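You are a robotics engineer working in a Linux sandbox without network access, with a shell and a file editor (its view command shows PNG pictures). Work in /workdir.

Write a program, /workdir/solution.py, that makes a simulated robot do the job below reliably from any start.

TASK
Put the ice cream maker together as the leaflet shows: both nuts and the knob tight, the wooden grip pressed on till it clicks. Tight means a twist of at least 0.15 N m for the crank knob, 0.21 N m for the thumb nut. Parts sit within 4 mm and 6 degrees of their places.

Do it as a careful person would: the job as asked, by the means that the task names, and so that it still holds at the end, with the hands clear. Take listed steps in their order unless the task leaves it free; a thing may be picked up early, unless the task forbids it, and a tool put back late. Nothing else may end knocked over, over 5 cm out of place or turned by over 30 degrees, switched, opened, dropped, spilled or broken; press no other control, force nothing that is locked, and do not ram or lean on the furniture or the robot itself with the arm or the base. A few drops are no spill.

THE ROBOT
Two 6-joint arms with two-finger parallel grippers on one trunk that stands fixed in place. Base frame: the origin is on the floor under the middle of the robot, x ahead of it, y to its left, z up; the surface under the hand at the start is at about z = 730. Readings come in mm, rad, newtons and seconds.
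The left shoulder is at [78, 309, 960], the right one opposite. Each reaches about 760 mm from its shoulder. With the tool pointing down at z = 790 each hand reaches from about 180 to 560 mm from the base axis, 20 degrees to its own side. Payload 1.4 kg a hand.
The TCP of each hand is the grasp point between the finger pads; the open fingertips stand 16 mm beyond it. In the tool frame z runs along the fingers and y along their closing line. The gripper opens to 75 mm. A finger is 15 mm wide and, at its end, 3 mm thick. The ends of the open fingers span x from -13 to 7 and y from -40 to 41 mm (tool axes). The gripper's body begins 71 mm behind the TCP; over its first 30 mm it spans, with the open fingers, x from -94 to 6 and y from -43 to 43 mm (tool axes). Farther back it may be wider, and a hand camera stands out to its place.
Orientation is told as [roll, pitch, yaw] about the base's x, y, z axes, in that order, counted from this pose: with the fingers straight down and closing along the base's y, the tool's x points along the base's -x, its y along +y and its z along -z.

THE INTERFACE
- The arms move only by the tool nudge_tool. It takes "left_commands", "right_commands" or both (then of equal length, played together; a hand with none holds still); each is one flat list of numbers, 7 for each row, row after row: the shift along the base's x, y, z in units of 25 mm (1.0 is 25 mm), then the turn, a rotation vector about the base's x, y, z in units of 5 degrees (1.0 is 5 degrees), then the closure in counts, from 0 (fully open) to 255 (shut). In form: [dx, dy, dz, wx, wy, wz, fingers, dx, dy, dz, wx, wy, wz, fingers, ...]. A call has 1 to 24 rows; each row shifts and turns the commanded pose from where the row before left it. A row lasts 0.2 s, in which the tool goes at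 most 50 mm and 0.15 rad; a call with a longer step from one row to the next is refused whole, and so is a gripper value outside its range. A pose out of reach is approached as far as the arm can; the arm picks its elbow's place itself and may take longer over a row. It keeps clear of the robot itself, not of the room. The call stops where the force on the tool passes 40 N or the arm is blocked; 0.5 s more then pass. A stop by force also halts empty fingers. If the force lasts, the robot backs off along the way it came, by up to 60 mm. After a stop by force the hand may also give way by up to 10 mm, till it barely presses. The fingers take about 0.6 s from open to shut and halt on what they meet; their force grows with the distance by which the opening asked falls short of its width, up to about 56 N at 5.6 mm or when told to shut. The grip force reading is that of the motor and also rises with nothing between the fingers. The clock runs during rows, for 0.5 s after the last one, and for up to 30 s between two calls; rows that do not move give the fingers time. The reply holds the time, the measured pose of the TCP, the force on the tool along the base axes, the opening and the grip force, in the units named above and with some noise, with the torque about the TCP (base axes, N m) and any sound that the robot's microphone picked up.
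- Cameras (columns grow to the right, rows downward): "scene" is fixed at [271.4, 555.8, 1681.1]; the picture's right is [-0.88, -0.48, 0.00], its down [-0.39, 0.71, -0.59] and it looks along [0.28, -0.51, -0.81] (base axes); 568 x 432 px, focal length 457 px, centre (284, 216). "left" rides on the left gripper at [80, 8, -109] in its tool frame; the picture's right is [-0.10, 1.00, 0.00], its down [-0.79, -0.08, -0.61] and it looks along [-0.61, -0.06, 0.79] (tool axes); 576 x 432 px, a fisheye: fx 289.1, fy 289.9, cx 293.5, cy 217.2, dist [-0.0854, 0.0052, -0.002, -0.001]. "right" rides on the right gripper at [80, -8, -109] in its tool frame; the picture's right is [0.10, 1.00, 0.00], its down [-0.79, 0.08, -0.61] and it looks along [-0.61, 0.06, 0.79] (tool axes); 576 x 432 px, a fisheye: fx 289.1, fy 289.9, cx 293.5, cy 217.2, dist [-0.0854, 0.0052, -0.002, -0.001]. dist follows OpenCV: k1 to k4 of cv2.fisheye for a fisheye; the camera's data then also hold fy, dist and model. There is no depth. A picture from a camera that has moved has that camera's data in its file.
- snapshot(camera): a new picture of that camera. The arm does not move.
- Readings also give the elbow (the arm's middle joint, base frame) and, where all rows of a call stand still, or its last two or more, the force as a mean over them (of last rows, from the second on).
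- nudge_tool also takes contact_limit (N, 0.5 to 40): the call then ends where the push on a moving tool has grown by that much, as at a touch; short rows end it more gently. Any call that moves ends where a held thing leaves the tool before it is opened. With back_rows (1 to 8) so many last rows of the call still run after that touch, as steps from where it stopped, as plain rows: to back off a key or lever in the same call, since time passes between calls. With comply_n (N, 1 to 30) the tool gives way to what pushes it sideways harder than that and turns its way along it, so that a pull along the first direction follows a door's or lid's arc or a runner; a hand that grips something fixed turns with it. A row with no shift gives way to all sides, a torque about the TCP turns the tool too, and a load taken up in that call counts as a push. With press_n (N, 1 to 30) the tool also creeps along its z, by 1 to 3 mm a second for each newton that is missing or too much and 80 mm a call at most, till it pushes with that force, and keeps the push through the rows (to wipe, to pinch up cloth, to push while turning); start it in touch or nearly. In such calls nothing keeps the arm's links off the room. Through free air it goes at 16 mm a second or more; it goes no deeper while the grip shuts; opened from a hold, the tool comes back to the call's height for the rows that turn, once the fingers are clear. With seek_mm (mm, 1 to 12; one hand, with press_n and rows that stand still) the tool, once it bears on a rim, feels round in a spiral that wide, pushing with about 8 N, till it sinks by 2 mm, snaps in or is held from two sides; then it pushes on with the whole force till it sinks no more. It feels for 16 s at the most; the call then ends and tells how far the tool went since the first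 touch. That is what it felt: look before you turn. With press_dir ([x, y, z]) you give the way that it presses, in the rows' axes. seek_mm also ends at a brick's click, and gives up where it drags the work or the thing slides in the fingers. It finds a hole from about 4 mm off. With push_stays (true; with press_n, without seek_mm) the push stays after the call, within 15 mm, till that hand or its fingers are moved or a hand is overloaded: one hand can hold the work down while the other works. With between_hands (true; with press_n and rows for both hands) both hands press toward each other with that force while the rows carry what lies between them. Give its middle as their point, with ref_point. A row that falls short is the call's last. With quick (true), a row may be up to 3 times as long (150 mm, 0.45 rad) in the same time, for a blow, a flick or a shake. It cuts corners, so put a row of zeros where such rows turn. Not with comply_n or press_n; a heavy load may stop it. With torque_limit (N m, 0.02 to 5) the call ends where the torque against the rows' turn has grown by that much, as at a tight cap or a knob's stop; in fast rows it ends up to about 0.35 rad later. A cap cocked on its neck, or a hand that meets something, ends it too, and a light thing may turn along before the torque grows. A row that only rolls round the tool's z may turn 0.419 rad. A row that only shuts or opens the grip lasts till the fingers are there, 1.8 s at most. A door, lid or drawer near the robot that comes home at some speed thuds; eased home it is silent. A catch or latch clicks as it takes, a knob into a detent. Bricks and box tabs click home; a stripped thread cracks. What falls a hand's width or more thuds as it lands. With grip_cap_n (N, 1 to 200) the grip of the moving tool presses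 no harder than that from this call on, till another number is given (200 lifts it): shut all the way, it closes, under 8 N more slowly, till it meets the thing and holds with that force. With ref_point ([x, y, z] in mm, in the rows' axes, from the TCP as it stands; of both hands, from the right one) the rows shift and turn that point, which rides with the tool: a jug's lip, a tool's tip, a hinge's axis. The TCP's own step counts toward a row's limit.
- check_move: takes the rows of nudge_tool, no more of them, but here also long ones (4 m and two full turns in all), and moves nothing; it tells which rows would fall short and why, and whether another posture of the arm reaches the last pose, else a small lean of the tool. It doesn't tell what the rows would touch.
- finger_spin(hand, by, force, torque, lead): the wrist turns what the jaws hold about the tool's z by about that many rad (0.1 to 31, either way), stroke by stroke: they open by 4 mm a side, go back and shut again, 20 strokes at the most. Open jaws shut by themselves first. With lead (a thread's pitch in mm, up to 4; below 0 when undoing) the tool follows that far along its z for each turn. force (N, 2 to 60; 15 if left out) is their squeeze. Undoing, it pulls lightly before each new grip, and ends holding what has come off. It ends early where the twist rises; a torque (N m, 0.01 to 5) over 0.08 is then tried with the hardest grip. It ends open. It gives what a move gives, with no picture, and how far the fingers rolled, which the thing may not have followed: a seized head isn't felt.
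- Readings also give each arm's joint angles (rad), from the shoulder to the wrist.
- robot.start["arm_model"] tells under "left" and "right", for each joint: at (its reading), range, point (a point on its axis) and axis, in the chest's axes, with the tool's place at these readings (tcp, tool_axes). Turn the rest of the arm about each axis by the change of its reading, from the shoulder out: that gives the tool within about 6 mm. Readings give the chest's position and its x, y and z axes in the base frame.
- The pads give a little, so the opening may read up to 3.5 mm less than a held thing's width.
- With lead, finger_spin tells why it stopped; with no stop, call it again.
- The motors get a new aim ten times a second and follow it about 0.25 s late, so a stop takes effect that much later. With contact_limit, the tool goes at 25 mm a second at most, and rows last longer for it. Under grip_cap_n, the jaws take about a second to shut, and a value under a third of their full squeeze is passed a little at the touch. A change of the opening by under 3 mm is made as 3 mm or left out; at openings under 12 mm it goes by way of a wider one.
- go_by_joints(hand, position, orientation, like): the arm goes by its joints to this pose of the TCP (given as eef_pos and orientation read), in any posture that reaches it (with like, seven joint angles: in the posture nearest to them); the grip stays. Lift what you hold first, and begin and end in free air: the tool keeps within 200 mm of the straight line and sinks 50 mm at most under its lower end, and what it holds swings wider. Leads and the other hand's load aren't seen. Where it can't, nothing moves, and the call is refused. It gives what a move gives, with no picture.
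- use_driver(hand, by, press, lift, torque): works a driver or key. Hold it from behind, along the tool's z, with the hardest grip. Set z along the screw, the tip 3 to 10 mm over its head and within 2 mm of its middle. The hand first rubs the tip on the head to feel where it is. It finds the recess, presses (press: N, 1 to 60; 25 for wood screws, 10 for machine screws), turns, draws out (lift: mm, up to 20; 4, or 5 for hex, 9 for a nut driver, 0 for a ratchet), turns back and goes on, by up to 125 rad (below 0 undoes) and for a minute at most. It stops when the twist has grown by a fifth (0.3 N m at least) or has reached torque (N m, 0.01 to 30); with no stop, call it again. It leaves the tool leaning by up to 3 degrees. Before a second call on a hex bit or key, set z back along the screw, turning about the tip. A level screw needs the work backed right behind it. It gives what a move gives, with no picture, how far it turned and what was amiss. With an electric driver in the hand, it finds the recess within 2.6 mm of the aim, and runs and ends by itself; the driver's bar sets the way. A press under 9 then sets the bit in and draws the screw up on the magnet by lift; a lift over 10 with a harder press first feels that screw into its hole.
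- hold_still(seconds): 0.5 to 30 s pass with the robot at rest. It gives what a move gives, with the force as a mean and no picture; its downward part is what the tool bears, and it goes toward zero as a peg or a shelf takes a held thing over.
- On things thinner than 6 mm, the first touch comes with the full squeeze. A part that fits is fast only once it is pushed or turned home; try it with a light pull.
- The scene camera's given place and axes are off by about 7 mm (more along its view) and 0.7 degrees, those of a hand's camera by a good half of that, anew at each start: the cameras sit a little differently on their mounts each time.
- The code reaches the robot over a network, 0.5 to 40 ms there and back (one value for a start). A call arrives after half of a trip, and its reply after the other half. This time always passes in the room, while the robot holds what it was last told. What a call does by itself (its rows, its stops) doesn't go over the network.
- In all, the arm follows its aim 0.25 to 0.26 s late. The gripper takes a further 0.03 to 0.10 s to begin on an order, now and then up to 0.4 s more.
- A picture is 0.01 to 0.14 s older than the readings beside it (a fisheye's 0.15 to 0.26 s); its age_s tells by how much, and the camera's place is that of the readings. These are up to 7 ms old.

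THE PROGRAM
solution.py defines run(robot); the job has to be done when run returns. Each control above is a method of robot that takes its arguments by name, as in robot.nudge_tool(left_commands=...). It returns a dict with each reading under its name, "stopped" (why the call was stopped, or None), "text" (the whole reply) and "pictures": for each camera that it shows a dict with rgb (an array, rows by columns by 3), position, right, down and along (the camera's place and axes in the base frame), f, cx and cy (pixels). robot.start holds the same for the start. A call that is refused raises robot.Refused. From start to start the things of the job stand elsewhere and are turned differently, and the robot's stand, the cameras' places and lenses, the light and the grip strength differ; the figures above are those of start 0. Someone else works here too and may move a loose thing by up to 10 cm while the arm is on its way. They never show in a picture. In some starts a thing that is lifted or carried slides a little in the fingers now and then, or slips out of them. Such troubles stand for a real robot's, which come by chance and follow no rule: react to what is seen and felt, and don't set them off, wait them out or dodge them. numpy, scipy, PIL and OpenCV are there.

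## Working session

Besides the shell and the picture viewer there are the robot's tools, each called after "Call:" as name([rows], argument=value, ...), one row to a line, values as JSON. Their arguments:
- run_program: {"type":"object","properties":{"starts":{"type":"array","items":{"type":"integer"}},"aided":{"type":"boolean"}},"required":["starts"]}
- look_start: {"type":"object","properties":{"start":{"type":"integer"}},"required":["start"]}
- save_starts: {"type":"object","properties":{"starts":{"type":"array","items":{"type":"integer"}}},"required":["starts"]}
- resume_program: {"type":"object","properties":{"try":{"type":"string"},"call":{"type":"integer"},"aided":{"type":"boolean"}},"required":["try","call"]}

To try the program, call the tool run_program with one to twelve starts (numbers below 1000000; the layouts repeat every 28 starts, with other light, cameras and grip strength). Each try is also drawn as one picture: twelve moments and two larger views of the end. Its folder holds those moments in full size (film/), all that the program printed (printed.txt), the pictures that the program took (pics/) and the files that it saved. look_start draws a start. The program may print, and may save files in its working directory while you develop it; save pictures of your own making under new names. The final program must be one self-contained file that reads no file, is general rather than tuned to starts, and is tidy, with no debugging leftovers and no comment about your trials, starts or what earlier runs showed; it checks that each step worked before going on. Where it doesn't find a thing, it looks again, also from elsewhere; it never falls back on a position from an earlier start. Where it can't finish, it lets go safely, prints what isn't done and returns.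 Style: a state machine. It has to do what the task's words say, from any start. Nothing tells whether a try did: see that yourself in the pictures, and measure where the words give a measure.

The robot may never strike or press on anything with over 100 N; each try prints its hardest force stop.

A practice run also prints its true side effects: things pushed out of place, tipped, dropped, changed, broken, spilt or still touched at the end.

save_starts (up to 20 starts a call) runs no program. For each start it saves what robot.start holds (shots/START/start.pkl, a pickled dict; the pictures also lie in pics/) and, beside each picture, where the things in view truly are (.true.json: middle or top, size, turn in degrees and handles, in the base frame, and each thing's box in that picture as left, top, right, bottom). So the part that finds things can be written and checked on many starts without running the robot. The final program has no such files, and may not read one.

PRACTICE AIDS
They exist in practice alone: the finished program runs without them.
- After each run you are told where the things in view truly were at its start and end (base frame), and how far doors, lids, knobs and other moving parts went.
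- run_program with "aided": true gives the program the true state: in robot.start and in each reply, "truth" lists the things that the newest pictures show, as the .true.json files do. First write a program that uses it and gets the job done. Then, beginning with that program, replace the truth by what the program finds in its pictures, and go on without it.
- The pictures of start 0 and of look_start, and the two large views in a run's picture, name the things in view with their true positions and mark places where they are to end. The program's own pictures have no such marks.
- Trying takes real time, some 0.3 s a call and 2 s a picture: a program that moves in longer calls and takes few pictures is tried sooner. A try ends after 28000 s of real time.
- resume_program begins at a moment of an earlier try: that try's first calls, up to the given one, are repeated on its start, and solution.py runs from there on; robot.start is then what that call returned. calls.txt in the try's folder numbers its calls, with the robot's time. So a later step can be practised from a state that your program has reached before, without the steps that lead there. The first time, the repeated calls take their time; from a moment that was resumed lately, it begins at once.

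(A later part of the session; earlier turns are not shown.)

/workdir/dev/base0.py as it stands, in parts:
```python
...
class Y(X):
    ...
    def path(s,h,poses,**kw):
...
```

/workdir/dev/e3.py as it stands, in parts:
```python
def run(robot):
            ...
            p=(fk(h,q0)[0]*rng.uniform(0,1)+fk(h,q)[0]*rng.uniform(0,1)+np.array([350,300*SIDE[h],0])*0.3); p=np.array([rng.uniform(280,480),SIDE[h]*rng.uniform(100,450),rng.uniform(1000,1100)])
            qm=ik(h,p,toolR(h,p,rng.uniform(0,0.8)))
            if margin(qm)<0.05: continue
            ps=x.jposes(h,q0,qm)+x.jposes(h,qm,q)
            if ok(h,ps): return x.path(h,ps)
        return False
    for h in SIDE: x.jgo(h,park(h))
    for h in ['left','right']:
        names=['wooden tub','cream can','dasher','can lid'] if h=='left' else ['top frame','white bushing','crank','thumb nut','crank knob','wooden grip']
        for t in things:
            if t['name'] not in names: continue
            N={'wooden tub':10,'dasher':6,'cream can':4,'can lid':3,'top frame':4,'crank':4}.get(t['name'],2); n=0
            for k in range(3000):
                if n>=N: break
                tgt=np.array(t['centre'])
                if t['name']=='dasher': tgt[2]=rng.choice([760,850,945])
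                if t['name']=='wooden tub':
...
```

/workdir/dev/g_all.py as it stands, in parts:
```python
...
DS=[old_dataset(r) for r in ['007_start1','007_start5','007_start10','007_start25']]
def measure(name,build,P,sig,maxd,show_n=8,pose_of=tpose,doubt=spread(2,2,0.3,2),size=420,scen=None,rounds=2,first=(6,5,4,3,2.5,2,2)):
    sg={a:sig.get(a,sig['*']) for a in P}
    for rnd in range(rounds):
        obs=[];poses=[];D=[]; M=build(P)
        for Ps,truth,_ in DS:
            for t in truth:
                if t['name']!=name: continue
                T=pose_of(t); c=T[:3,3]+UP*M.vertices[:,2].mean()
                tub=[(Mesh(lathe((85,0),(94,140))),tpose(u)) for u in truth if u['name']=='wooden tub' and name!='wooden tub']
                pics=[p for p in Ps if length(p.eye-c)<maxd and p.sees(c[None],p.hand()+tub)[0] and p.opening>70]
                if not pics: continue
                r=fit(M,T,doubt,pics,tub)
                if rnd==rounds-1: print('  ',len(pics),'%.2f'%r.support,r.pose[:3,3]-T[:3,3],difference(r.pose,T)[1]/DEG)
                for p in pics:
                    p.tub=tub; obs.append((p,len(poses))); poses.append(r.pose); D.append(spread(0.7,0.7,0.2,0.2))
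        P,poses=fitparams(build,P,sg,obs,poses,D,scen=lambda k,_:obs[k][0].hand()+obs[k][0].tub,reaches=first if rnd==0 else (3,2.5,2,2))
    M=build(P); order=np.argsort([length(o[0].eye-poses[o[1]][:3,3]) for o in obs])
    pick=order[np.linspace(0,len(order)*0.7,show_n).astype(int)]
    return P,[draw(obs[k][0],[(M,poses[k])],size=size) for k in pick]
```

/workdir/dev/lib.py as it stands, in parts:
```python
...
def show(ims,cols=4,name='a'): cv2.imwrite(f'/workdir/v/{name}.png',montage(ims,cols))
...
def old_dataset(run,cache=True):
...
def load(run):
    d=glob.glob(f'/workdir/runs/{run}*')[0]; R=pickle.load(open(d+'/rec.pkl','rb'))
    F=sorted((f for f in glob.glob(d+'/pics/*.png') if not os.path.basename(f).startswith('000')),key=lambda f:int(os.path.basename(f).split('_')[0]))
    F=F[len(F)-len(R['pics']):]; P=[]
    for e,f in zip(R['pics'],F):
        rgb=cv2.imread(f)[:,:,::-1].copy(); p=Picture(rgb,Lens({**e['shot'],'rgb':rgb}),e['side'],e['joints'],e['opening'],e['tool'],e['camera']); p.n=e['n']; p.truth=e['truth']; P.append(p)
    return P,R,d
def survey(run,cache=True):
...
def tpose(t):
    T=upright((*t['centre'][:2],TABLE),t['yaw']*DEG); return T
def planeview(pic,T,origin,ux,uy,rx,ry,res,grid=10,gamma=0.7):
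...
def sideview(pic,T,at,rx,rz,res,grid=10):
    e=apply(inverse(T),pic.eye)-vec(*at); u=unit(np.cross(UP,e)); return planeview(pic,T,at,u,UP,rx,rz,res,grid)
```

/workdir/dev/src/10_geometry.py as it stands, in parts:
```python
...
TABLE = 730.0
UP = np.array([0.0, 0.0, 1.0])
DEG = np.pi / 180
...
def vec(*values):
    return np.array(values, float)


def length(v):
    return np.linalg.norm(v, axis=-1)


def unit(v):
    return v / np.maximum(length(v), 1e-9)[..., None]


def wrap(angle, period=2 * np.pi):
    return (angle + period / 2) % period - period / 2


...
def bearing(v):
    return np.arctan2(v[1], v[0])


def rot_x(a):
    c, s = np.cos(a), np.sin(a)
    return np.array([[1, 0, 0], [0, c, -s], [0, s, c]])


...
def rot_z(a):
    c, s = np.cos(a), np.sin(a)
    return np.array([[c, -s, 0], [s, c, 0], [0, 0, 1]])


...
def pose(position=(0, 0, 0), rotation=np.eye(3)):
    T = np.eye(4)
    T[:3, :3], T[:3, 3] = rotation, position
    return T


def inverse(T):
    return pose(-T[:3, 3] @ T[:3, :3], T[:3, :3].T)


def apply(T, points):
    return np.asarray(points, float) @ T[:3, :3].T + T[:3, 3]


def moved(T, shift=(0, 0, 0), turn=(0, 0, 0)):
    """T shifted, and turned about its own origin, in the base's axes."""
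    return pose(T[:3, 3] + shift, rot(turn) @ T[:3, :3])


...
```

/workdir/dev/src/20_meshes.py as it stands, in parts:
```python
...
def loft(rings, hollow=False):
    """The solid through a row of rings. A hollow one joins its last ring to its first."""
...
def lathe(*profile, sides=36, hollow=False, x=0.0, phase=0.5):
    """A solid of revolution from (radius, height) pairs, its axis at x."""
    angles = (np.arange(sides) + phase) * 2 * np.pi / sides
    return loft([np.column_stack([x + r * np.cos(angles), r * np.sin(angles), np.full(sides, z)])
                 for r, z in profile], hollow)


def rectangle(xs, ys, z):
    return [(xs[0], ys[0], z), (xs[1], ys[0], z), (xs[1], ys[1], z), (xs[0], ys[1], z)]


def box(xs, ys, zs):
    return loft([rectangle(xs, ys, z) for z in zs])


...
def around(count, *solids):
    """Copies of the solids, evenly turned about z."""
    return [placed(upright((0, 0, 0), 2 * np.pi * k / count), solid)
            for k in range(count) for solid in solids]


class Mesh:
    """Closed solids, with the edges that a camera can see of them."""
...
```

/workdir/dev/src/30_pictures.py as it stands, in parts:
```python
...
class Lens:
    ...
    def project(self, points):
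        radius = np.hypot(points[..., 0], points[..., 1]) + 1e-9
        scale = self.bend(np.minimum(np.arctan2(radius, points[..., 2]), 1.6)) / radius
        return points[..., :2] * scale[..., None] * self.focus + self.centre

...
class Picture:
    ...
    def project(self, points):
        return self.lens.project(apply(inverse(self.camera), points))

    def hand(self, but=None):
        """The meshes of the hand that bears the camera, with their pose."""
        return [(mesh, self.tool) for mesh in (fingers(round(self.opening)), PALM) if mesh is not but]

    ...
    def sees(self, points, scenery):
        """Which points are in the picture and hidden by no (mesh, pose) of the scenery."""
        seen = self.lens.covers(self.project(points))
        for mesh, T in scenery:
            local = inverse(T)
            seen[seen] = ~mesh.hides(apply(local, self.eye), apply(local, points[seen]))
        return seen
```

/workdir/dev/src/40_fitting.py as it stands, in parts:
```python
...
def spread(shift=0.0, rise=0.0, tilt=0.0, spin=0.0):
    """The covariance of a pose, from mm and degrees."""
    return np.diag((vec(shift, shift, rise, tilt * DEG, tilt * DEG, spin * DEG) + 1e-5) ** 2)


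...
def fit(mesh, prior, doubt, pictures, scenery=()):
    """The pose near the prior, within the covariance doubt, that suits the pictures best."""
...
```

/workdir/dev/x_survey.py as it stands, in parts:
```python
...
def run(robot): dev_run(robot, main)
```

```bash
cd /workdir/dev; cat >> lib.py <<'E'
_BUSH=Mesh(lathe((15,0),(15,9),(7,9),(7,0),hollow=True))
def to_truth(P,truth):
    """moves the pictures of a dataset into the truth's frame (yaw and shift from bushing and can)"""
    A=[];B=[]
    for t in truth:
        m={'cream can':Mesh(lathe((50,0),(50,140),(48.5,140),(48.5,2))),'white bushing':_BUSH}.get(t['name'])
        if m is None: continue
        T=tpose(t); c=vec(*t['centre']); pics=sorted([p for p in P if p.sees(c[None],p.hand())[0]],key=lambda p:length(p.eye-c))[:12]
        r=max((fit(m,moved(T,(dx,dy,-4)),spread(6,4),pics) for dx in (-12,0,12) for dy in (-14,0,14)),key=lambda r:r.support)
        A.append(r.pose[:3,3]); B.append(T[:3,3])
        if m is _BUSH: k=len(A)-1
    a=wrap(bearing(B[1]-B[0])-bearing(A[1]-A[0])); G=pose(B[k]-rot_z(a)@A[k],rot_z(a))
    return G
def in_truth(run):
    P,truth,res=survey(run) if run[:3]>'011' else old_dataset(run); f=glob.glob(f'/workdir/runs/{run}')[0]+'/G.pkl'
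    if not os.path.exists(f): pickle.dump(to_truth(P,truth),open(f,'wb'))
    G=pickle.load(open(f,'rb'))
    for p in P: p.tool,p.camera=G@p.tool,G@p.camera
    return P,truth,G
E
sed -i "s/^DS=.*/DS=[in_truth(r) for r in ['007_start1','007_start5','007_start10','007_start25','006_start4']]/" g_all.py
cat > t2.py <<'E'
from g_all import *
ims=[]
for name,half,n in [('thumb nut',20,4),('crank knob',20,4),('wooden grip',36,4),('crank',55,4),('top frame',45,4)]:
    C=[]
    for P,truth,G in DS:
        for t in truth:
            if t['name']==name:
                c=vec(*t['centre'])
                C+=[(length(p.eye-c),len(C)+i,p,c) for i,p in enumerate(P) if p.sees(c[None],p.hand())[0] and length(p.project(c)-(290,216))<200]
    C.sort(key=lambda c:c[0]); C=C[:8]; C.sort(key=lambda c:(c[2].eye-c[3])[2]/c[0])
    for d,_,p,c in [C[i] for i in (0,2,5,7)]:
        e=unit(p.eye-c); u=unit(np.cross(UP,e)); ims.append(planeview(p,pose(c),(0,0,0),u,np.cross(e,u),(-half,half),(-half*0.75,half*0.75),half/210,10)); cv2.putText(ims[-1],'%.0f deg'%(np.arcsin(e[2])/DEG),(300,300),0,0.5,(0,255,255))
show(ims,4)
E
python3 t2.py
```

```text
(no output)
```

View /workdir/v/a.png

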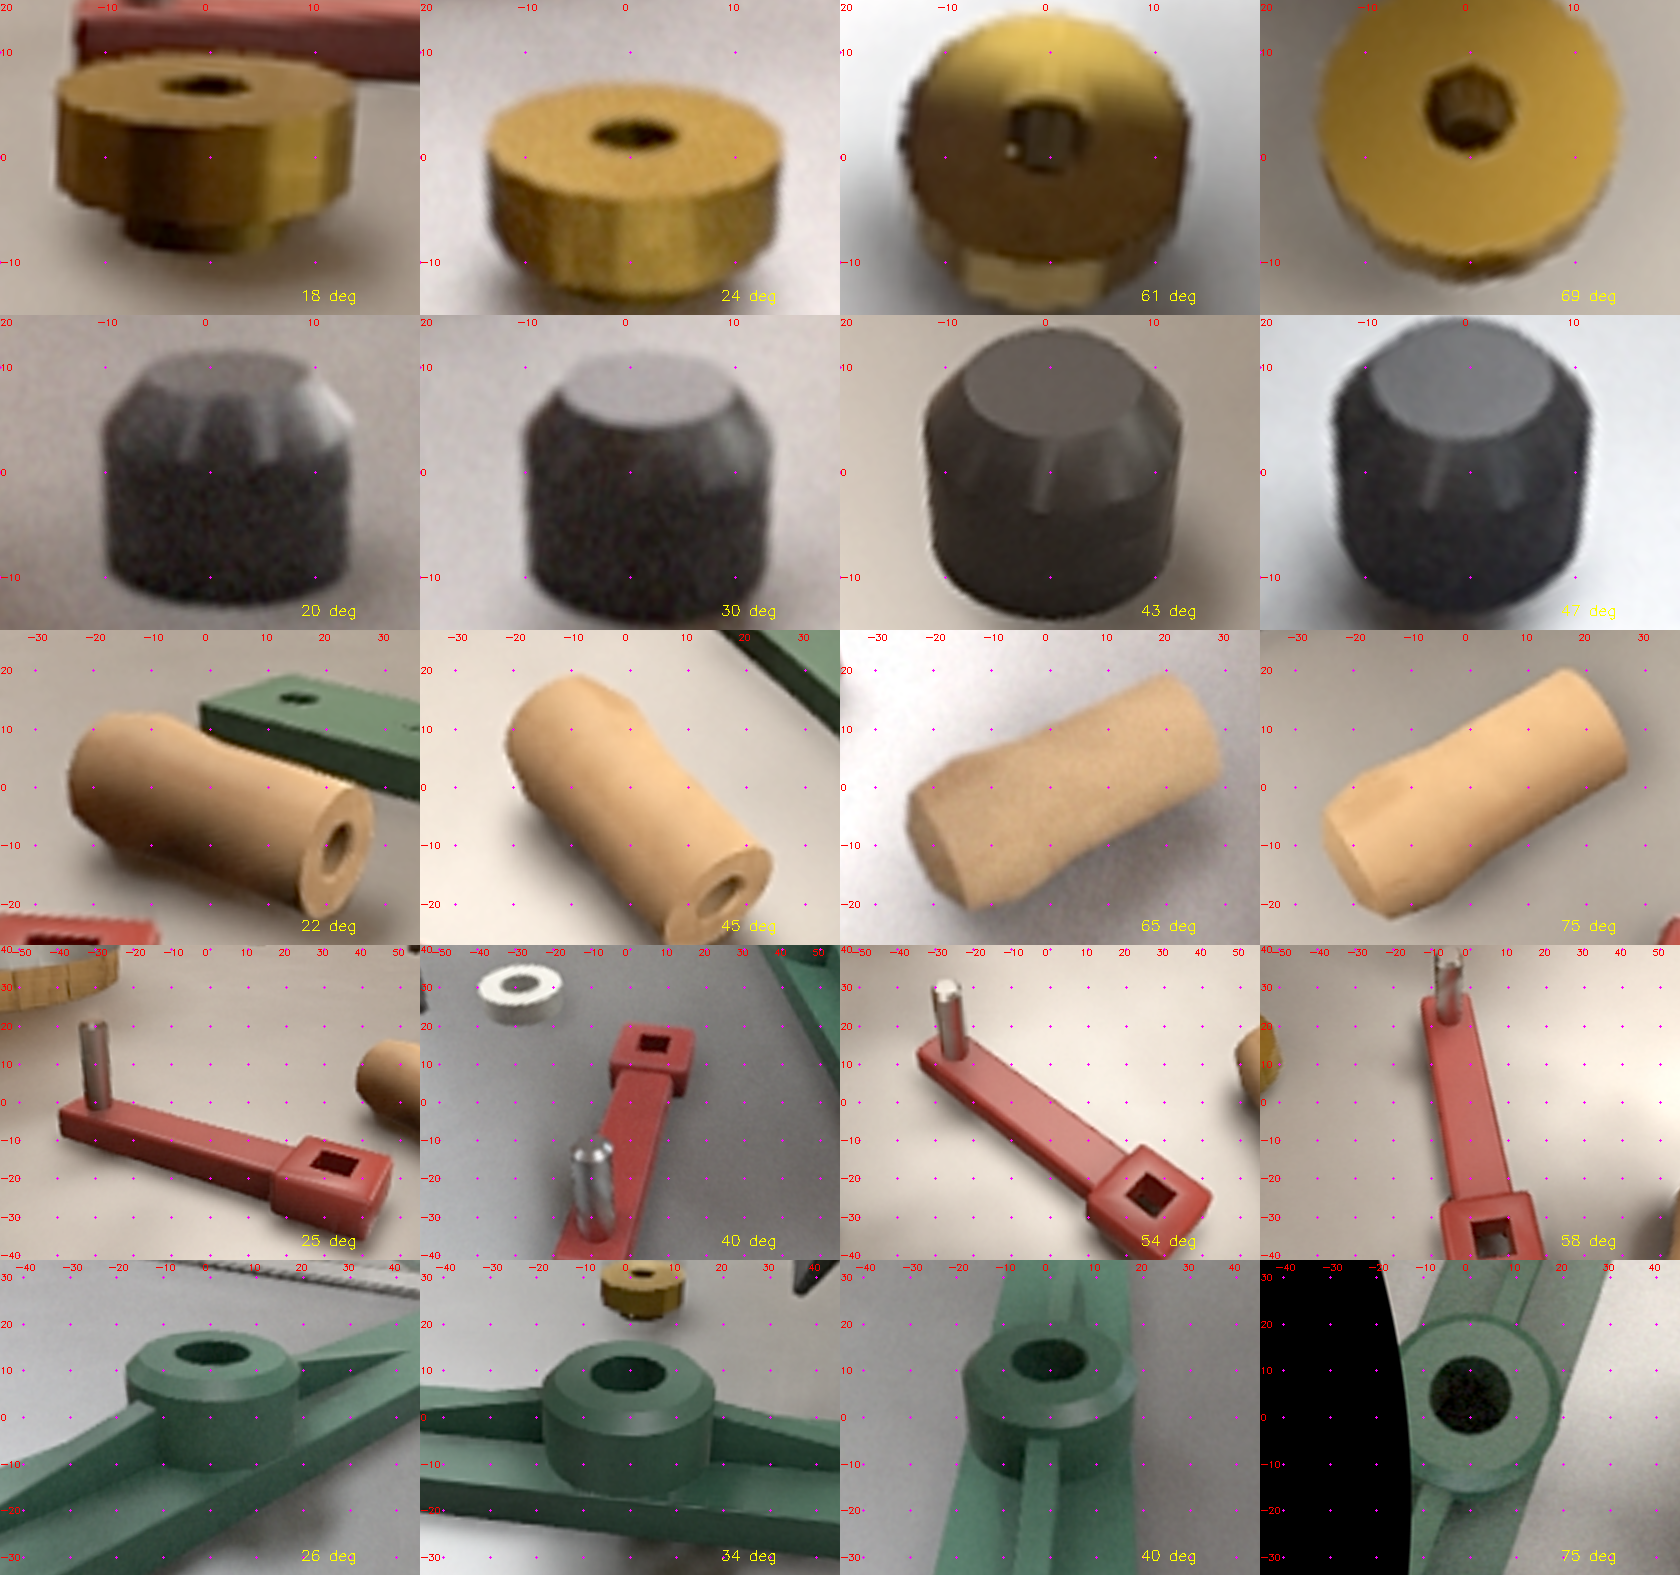

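```bash
cd /workdir/dev; cat > t2.py <<'E'
from g_all import *
I=[]
def go(name,b,P,maxd=230,sig={},**k):
    print(name); P,ims=measure(name,b,P,{'*':1.5,**sig},maxd,show_n=4,first=(4,3,3,2.5,2),**k); I.extend(ims)
R=spread(2.5,2,0.3,0)
go('thumb nut',lambda P:Mesh(lathe((P['rb'],0),(P['rb'],P['zb']),(P['r'],P['zb']),(P['r'],P['h']),(P['ri'],P['h']),(P['ri'],0),hollow=True)),dict(rb=8,zb=5,r=13.8,h=14,ri=4.2),sig={'h':0.01},doubt=R)
go('crank knob',lambda P:Mesh(lathe((P['r'],0),(P['r'],P['z']),(P['rt'],P['h']))),dict(r=11.8,z=13,rt=8.5,h=19),doubt=R)
go('white bushing',lambda P:Mesh(lathe((P['r'],0),(P['r'],P['h']),(P['ri'],P['h']),(P['ri'],0),hollow=True)),dict(r=15,h=9,ri=7),doubt=R)
def cp(t): T=tpose(t); return T@pose((-35,0,0))
go('crank',lambda P:Mesh(loft([rectangle((-a,a),(-a,a),z) for a,z in ((P['w'],0),(P['w'],P['h']),(P['s'],P['h']),(P['s'],0))],True),
   box((P['w'],P['l']),(-P['aw'],P['aw']),(P['z0'],P['z1'])),lathe((P['pr'],P['z1']),(P['pr'],P['ph']-1.5),(P['pr']-1.3,P['ph']),x=P['px'],sides=24)),dict(w=12,h=11,s=4.6,l=82,aw=7,z0=1,z1=8,pr=4,ph=36,px=74),pose_of=cp,doubt=spread(2.5,2,0.3,2))
show(I,4)
E
python3 t2.py | grep -v '^   '
```

```text
thumb nut
support 0.71 rb=7.94(0.12) zb=5.17(0.06) r=13.85(0.02) h=14.00(0.01) ri=3.91(0.04)
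support 0.71 rb=7.93(0.12) zb=5.17(0.06) r=13.86(0.02) h=14.00(0.01) ri=3.92(0.04)
crank knob
support 0.75 r=11.83(0.04) z=14.03(0.16) rt=7.94(0.04) h=19.02(0.08)
support 0.75 r=11.82(0.04) z=14.00(0.16) rt=7.92(0.04) h=19.01(0.08)
white bushing
support 0.78 r=15.03(0.03) h=8.87(0.07) ri=7.21(0.04)
support 0.78 r=15.04(0.03) h=8.85(0.07) ri=7.22(0.04)
crank
support 0.61 w=11.44(0.02) h=11.02(0.08) s=4.79(0.03) l=81.71(0.09) aw=7.42(0.02) z0=-0.28(0.09) z1=8.55(0.08) pr=3.92(0.03) ph=35.32(0.12) px=72.38(0.08)
support 0.62 w=11.44(0.02) h=11.04(0.08) s=4.80(0.03) l=81.60(0.09) aw=7.49(0.02) z0=-0.08(0.09) z1=8.67(0.08) pr=3.91(0.03) ph=35.49(0.12) px=72.25(0.08)
```

View /workdir/v/a.png

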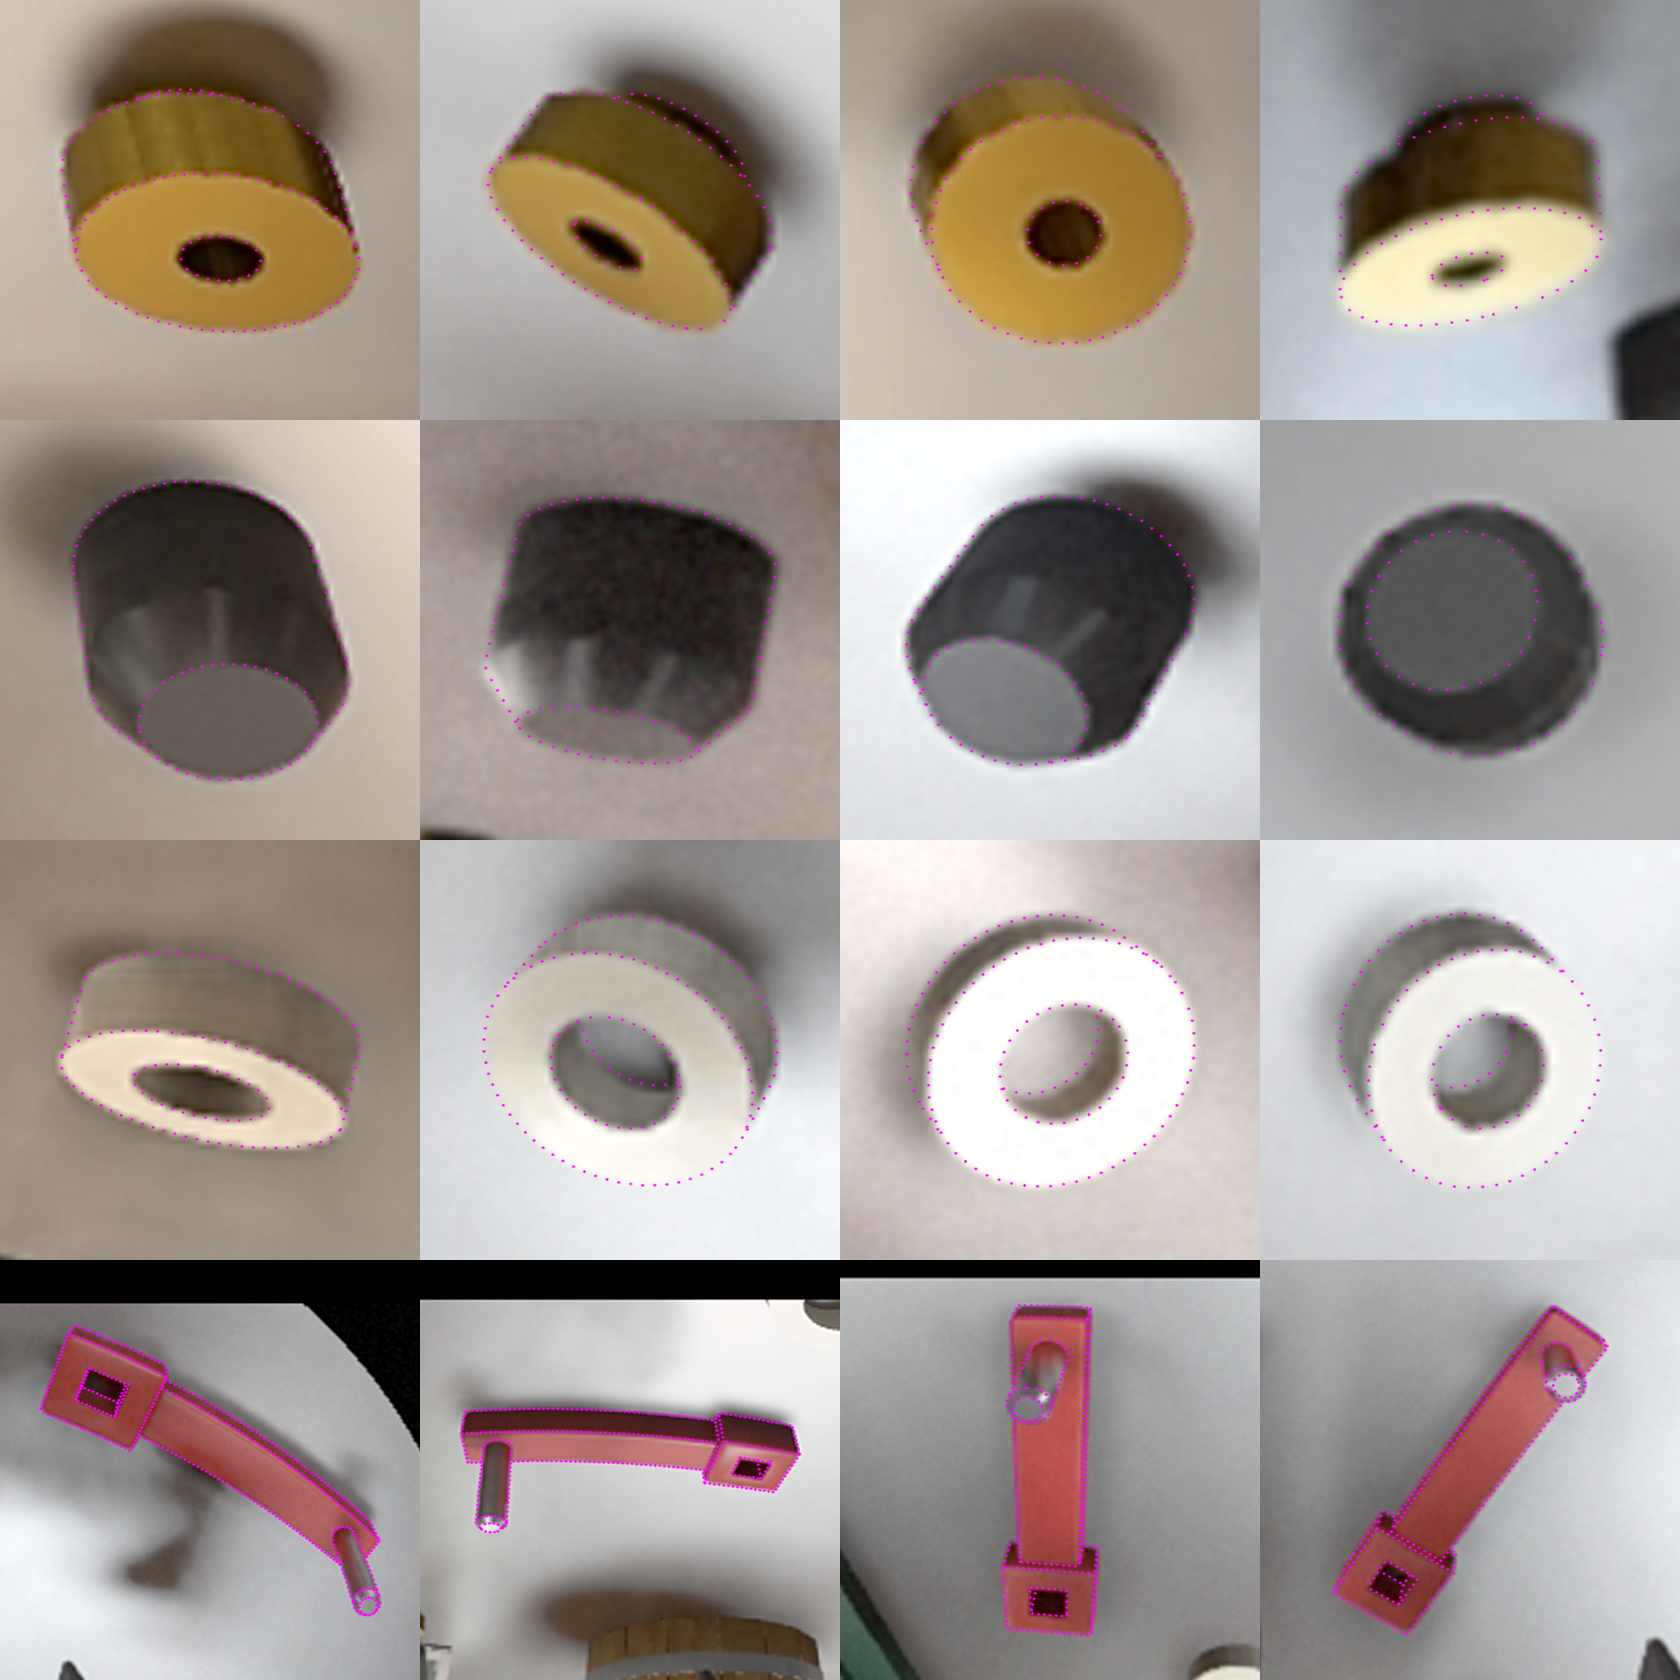

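```bash
cd /workdir/dev; cat > t2.py <<'E'
from g_all import *
ims=[]
def best(name,z,n,pick):
    C=[]
    for P,truth,G in DS:
        for t in truth:
            if t['name']==name:
                c=vec(*t['centre'][:2],TABLE+z)
                C+=[(length(p.eye-c),len(C)+i,p,tpose(t)) for i,p in enumerate(P) if p.sees(np.array([c,c+UP*25,c-UP*25]),p.hand()+[(Mesh(lathe((85,0),(94,150))),tpose(u)) for u in truth if u['name']=='wooden tub']).all()]
    C.sort(key=lambda c:c[0]); return [C[i] for i in pick]
for d,_,p,T in best('dasher',65,8,(0,1,2,4)):
    ims.append(sideview(p,T,(0,0,0),(-60,60),(-20,150),0.28)); cv2.putText(ims[-1],str(apply(inverse(T),p.eye).round()),(100,595),0,0.5,(0,255,255))
for d,_,p,T in best('dasher',205,8,(0,1,2,3)):
    ims.append(sideview(p,T,(0,0,0),(-25,25),(165,235),0.117,5)); cv2.putText(ims[-1],str(apply(inverse(T),p.eye).round()),(100,595),0,0.5,(0,255,255))
show(ims,4)
E
python3 t2.py
```

```text
(no output)
```

View /workdir/v/a.png

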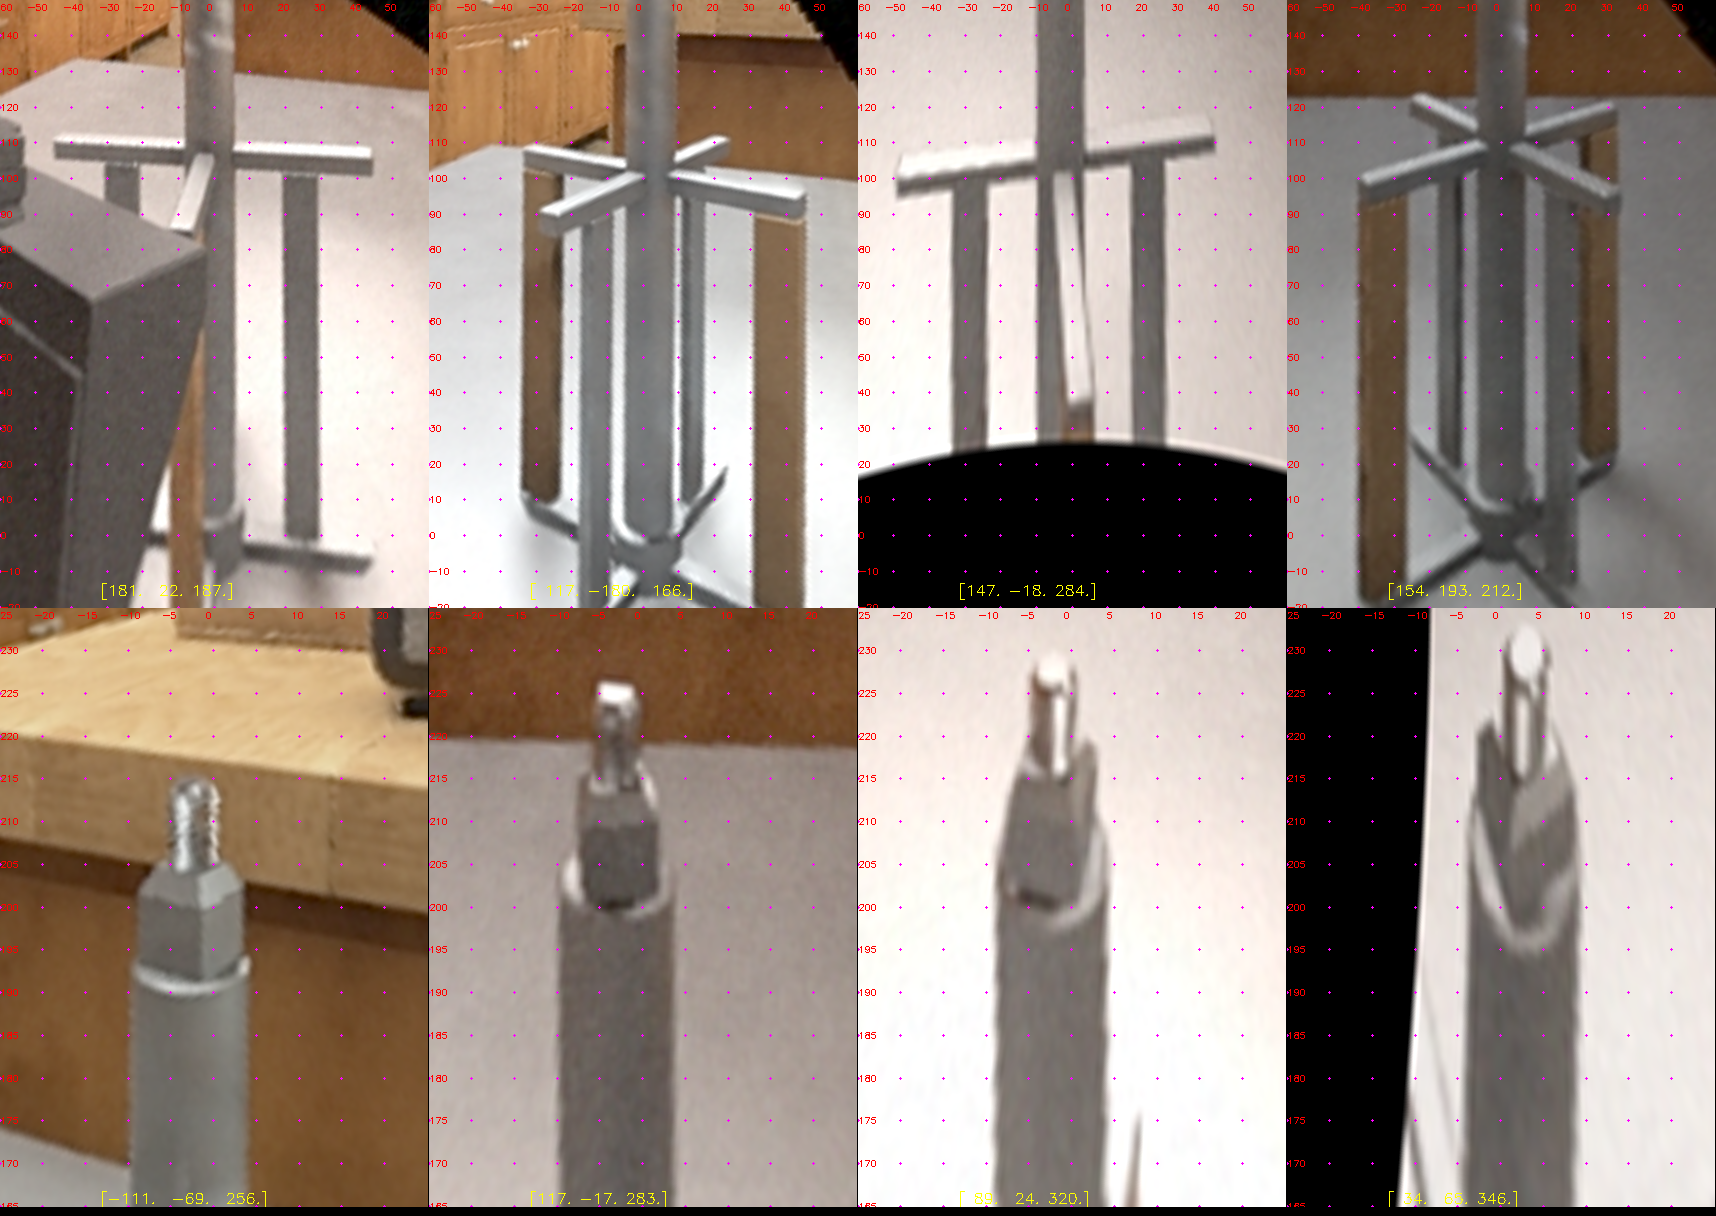

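```bash
cd /workdir/dev; cat > t2.py <<'E'
from g_all import *
I=[]
def go(name,b,P,maxd=230,sig={},**k):
    print(name); P,ims=measure(name,b,P,{'*':1.5,**sig},maxd,show_n=4,first=(5,4,3,3,2.5,2),**k); I.extend(ims)
R=spread(4,5,0.7,0); RY=spread(4,5,0.7,2)
sq=lambda *pr,**k: loft([rectangle((-a,a),(-a,a),z) for a,z in pr],**k)
go('dasher',lambda P:Mesh(lathe((P['hr'],0),(P['hr'],P['hz']),(P['r'],P['hz']),(P['r'],P['z0']),sides=24),sq((P['s'],P['z0']),(P['s'],P['z1']),(P['st'],P['z2'])),lathe((P['tr'],P['z2']),(P['tr'],P['h']),sides=24),
  *around(2,box((-P['l'],P['l']),(-P['w'],P['w']),(P['c0'],P['c1'])))[:1],box((-P['w'],P['w']),(-P['l'],P['l']),(P['c0'],P['c1'])),
  *around(4,box((5,P['l']),(-P['w'],P['w']),(0,P['b1']))),*around(2,box((P['x0'],P['l']),(-P['xw'],P['xw']),(P['b1'],P['c0'])),box((-P['yw'],P['yw']),(P['y0'],P['y1']),(P['b1'],P['c0'])))),
  dict(hr=9,hz=14,r=6.5,z0=203,s=4.5,z1=211,st=3,z2=214,tr=2.7,h=224,l=44.5,w=2.2,c0=108,c1=112,b1=4,x0=31,xw=2,yw=1.5,y0=21,y1=30),maxd=330,doubt=RY,sig=dict(c0=4,c1=4,hz=3),rounds=3)
go('cream can',lambda P:Mesh(lathe((P['r'],0),(P['r'],P['h']),(P['ri'],P['h']),(P['ri'],P['f']))),dict(r=49.8,h=140,ri=48,f=3),maxd=300,doubt=R,sig=dict(h=5))
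go('can lid',lambda P:Mesh(lathe((P['r'],0),(P['r'],P['z']),(P['hr'],P['z']),(P['hr'],P['h']),(P['ri'],P['h']),(P['ri'],0),hollow=True)),dict(r=54,z=11,hr=15,h=28,ri=7.5),maxd=300,doubt=R,sig=dict(z=3))
go('top frame',lambda P:Mesh(box((-P['l'],P['l']),(-P['w'],P['w']),(0,P['z'])),lathe((P['r'],P['z']),(P['r'],P['z1']),(P['rt'],P['h']),(P['ri'],P['h']),(P['ri'],P['z']),hollow=True),
  *around(2,loft([rectangle((17,x),(-P['rw'],P['rw']),z) for x,z in ((P['rx'],P['z']),(17.5,P['rz']))]),lathe((P['er'],P['z']-1),(P['er'],P['z']+0.05),x=P['ex'],sides=24))),
  dict(l=124,w=16,z=9,r=18,z1=24,rt=15,h=28,ri=8,rw=3,rx=88,rz=20,er=4.5,ex=108),maxd=260,doubt=RY,sig=dict(rx=5,rz=3))
def gp(t):
    return pose(t['centre'],rot_z(t['yaw']*DEG)@rot_x(t['tilt']*DEG))@pose((0,0,-26))
go('wooden grip',lambda P:Mesh(lathe((P['ri'],20),(P['ri'],0),(P['r0'],0),(P['r1'],P['z1']),(P['r2'],P['z2']),(P['r3'],P['h']))),dict(ri=4.2,r0=11,r1=11,z1=28,r2=13,z2=42,r3=11,h=52),doubt=spread(3,3,2,2),pose_of=gp,sig=dict(z1=4,z2=4))
show(I,5)
E
python3 t2.py
```

```text
dasher
support 0.59 hr=8.13(0.14) hz=12.45(0.28) r=6.81(0.02) z0=203.92(0.13) s=4.31(0.05) z1=209.99(1.25) st=4.59(0.06) z2=213.44(0.14) tr=2.50(0.05) h=226.62(0.17) l=44.10(0.06) w=2.46(0.02) c0=111.00(0.11) c1=111.21(0.11) b1=0.25(0.13) x0=32.55(0.06) xw=2.50(0.04) yw=1.80(0.04) y0=20.44(0.05) y1=29.67(0.05)
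support 0.59 hr=8.42(0.13) hz=12.58(0.26) r=6.80(0.02) z0=203.57(0.13) s=4.29(0.06) z1=208.56(1.23) st=4.57(0.06) z2=212.96(0.14) tr=2.51(0.05) h=226.21(0.16) l=44.05(0.05) w=2.50(0.02) c0=110.89(0.10) c1=111.07(0.10) b1=0.23(0.13) x0=32.57(0.06) xw=2.52(0.03) yw=1.82(0.04) y0=20.38(0.05) y1=29.57(0.05)
   2 0.59 [ -2.15   3.64 -12.12] [-0.28  0.88 -0.04]
   11 0.47 [-0.83  3.26 -3.37] [-0.12  1.15 -0.46]
   10 0.55 [-2.73 -2.44 -7.58] [-0.23  1.14  0.68]
   7 0.56 [-2.64  1.84 -3.81] [-0.42  1.02  0.45]
   13 0.56 [-1.01  0.03 -0.32] [ 0.04  1.16 -0.24]
support 0.59 hr=8.50(0.13) hz=12.70(0.28) r=6.80(0.02) z0=203.33(0.13) s=4.26(0.06) z1=206.98(1.20) st=4.57(0.06) z2=212.84(0.14) tr=2.44(0.06) h=225.98(0.16) l=44.03(0.05) w=2.51(0.02) c0=110.76(0.10) c1=110.93(0.10) b1=0.19(0.13) x0=32.57(0.06) xw=2.52(0.03) yw=1.82(0.04) y0=20.37(0.05) y1=29.55(0.05)
cream can
support 0.62 r=48.84(0.04) h=140.83(0.13) ri=48.87(0.04) f=-0.35(0.17)
   5 0.49 [-4.18  4.14  1.37] [ 0.42  2.12 -0.  ]
   6 0.34 [-0.56 -0.09  5.15] [-0.88  0.62 -0.  ]
   4 0.44 [-3.88 -2.68 -0.63] [-0.44  2.29 -0.  ]
   4 0.48 [-1.97 -0.35  6.29] [-1.2  0.5 -0. ]
   3 0.54 [ 0.4   2.59 10.4 ] [1.17 1.17 0.  ]
support 0.59 r=48.86(0.04) h=141.33(0.13) ri=48.90(0.04) f=0.06(0.19)
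can lid
support 0.63 r=53.91(0.06) z=11.77(0.10) hr=15.90(0.03) h=27.95(0.10) ri=7.46(0.04)
   3 0.57 [-3.49  4.02 -2.98] [-0.09  1.46  0.  ]
   3 0.49 [-2.81  0.72  2.64] [-0.47  0.99 -0.  ]
   3 0.41 [-3.46 -2.56 -2.14] [0.12 1.08 0.  ]
   6 0.60 [-1.95  0.26  2.67] [0.01 1.25 0.  ]
   1 0.69 [-0.89 -1.04  5.06] [0.06 0.71 0.  ]
support 0.64 r=54.00(0.06) z=11.83(0.10) hr=15.95(0.03) h=27.95(0.10) ri=7.47(0.04)
top frame
support 0.63 l=123.70(0.09) w=17.79(0.02) z=9.52(0.03) r=17.89(0.02) z1=24.69(0.05) rt=14.96(0.03) h=27.79(0.05) ri=7.66(0.03) rw=2.81(0.01) rx=79.83(0.13) rz=21.44(0.05) er=4.64(0.05) ex=107.89(0.09)
   9 0.66 [-0.32  1.19 -4.86] [-0.16  1.25  0.19]
   6 0.48 [-1.34 -1.98 -1.94] [0.14 0.95 0.42]
   8 0.58 [-0.98  0.45 -2.65] [-0.13  1.26 -0.46]
   6 0.64 [ 0.29 -0.    0.87] [-0.18  1.05  0.18]
   9 0.70 [-0.25 -0.49  3.73] [-0.03  1.19 -0.03]
support 0.71 l=123.85(0.09) w=17.89(0.02) z=9.41(0.03) r=17.94(0.02) z1=24.53(0.05) rt=14.98(0.02) h=27.67(0.04) ri=7.67(0.03) rw=2.83(0.01) rx=80.00(0.13) rz=21.28(0.05) er=4.65(0.04) ex=108.03(0.09)
wooden grip
support 0.14 ri=4.58(0.45) r0=12.27(0.15) r1=11.29(0.15) z1=26.89(1.31) r2=12.75(0.16) z2=37.36(0.92) r3=10.63(0.09) h=52.58(0.16)
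   9 0.12 [13.43 -4.74 -3.58] [ 0.08 -2.25  0.42]
   4 0.13 [-6.78 14.42 -1.57] [ 0.13 -0.17 -0.23]
   9 0.11 [-8.92  3.02  7.07] [-4.21  1.55 -1.78]
   1 0.20 [ 1.65 -2.93  2.21] [ 0.02 -0.01  0.37]
   2 0.18 [-11.35   2.09  -2.18] [ 0.3  -0.28 -1.7 ]
support 0.14 ri=3.48(0.62) r0=12.34(0.15) r1=11.71(0.16) z1=28.13(1.81) r2=12.69(0.16) z2=36.81(1.06) r3=10.52(0.09) h=52.84(0.15)
```

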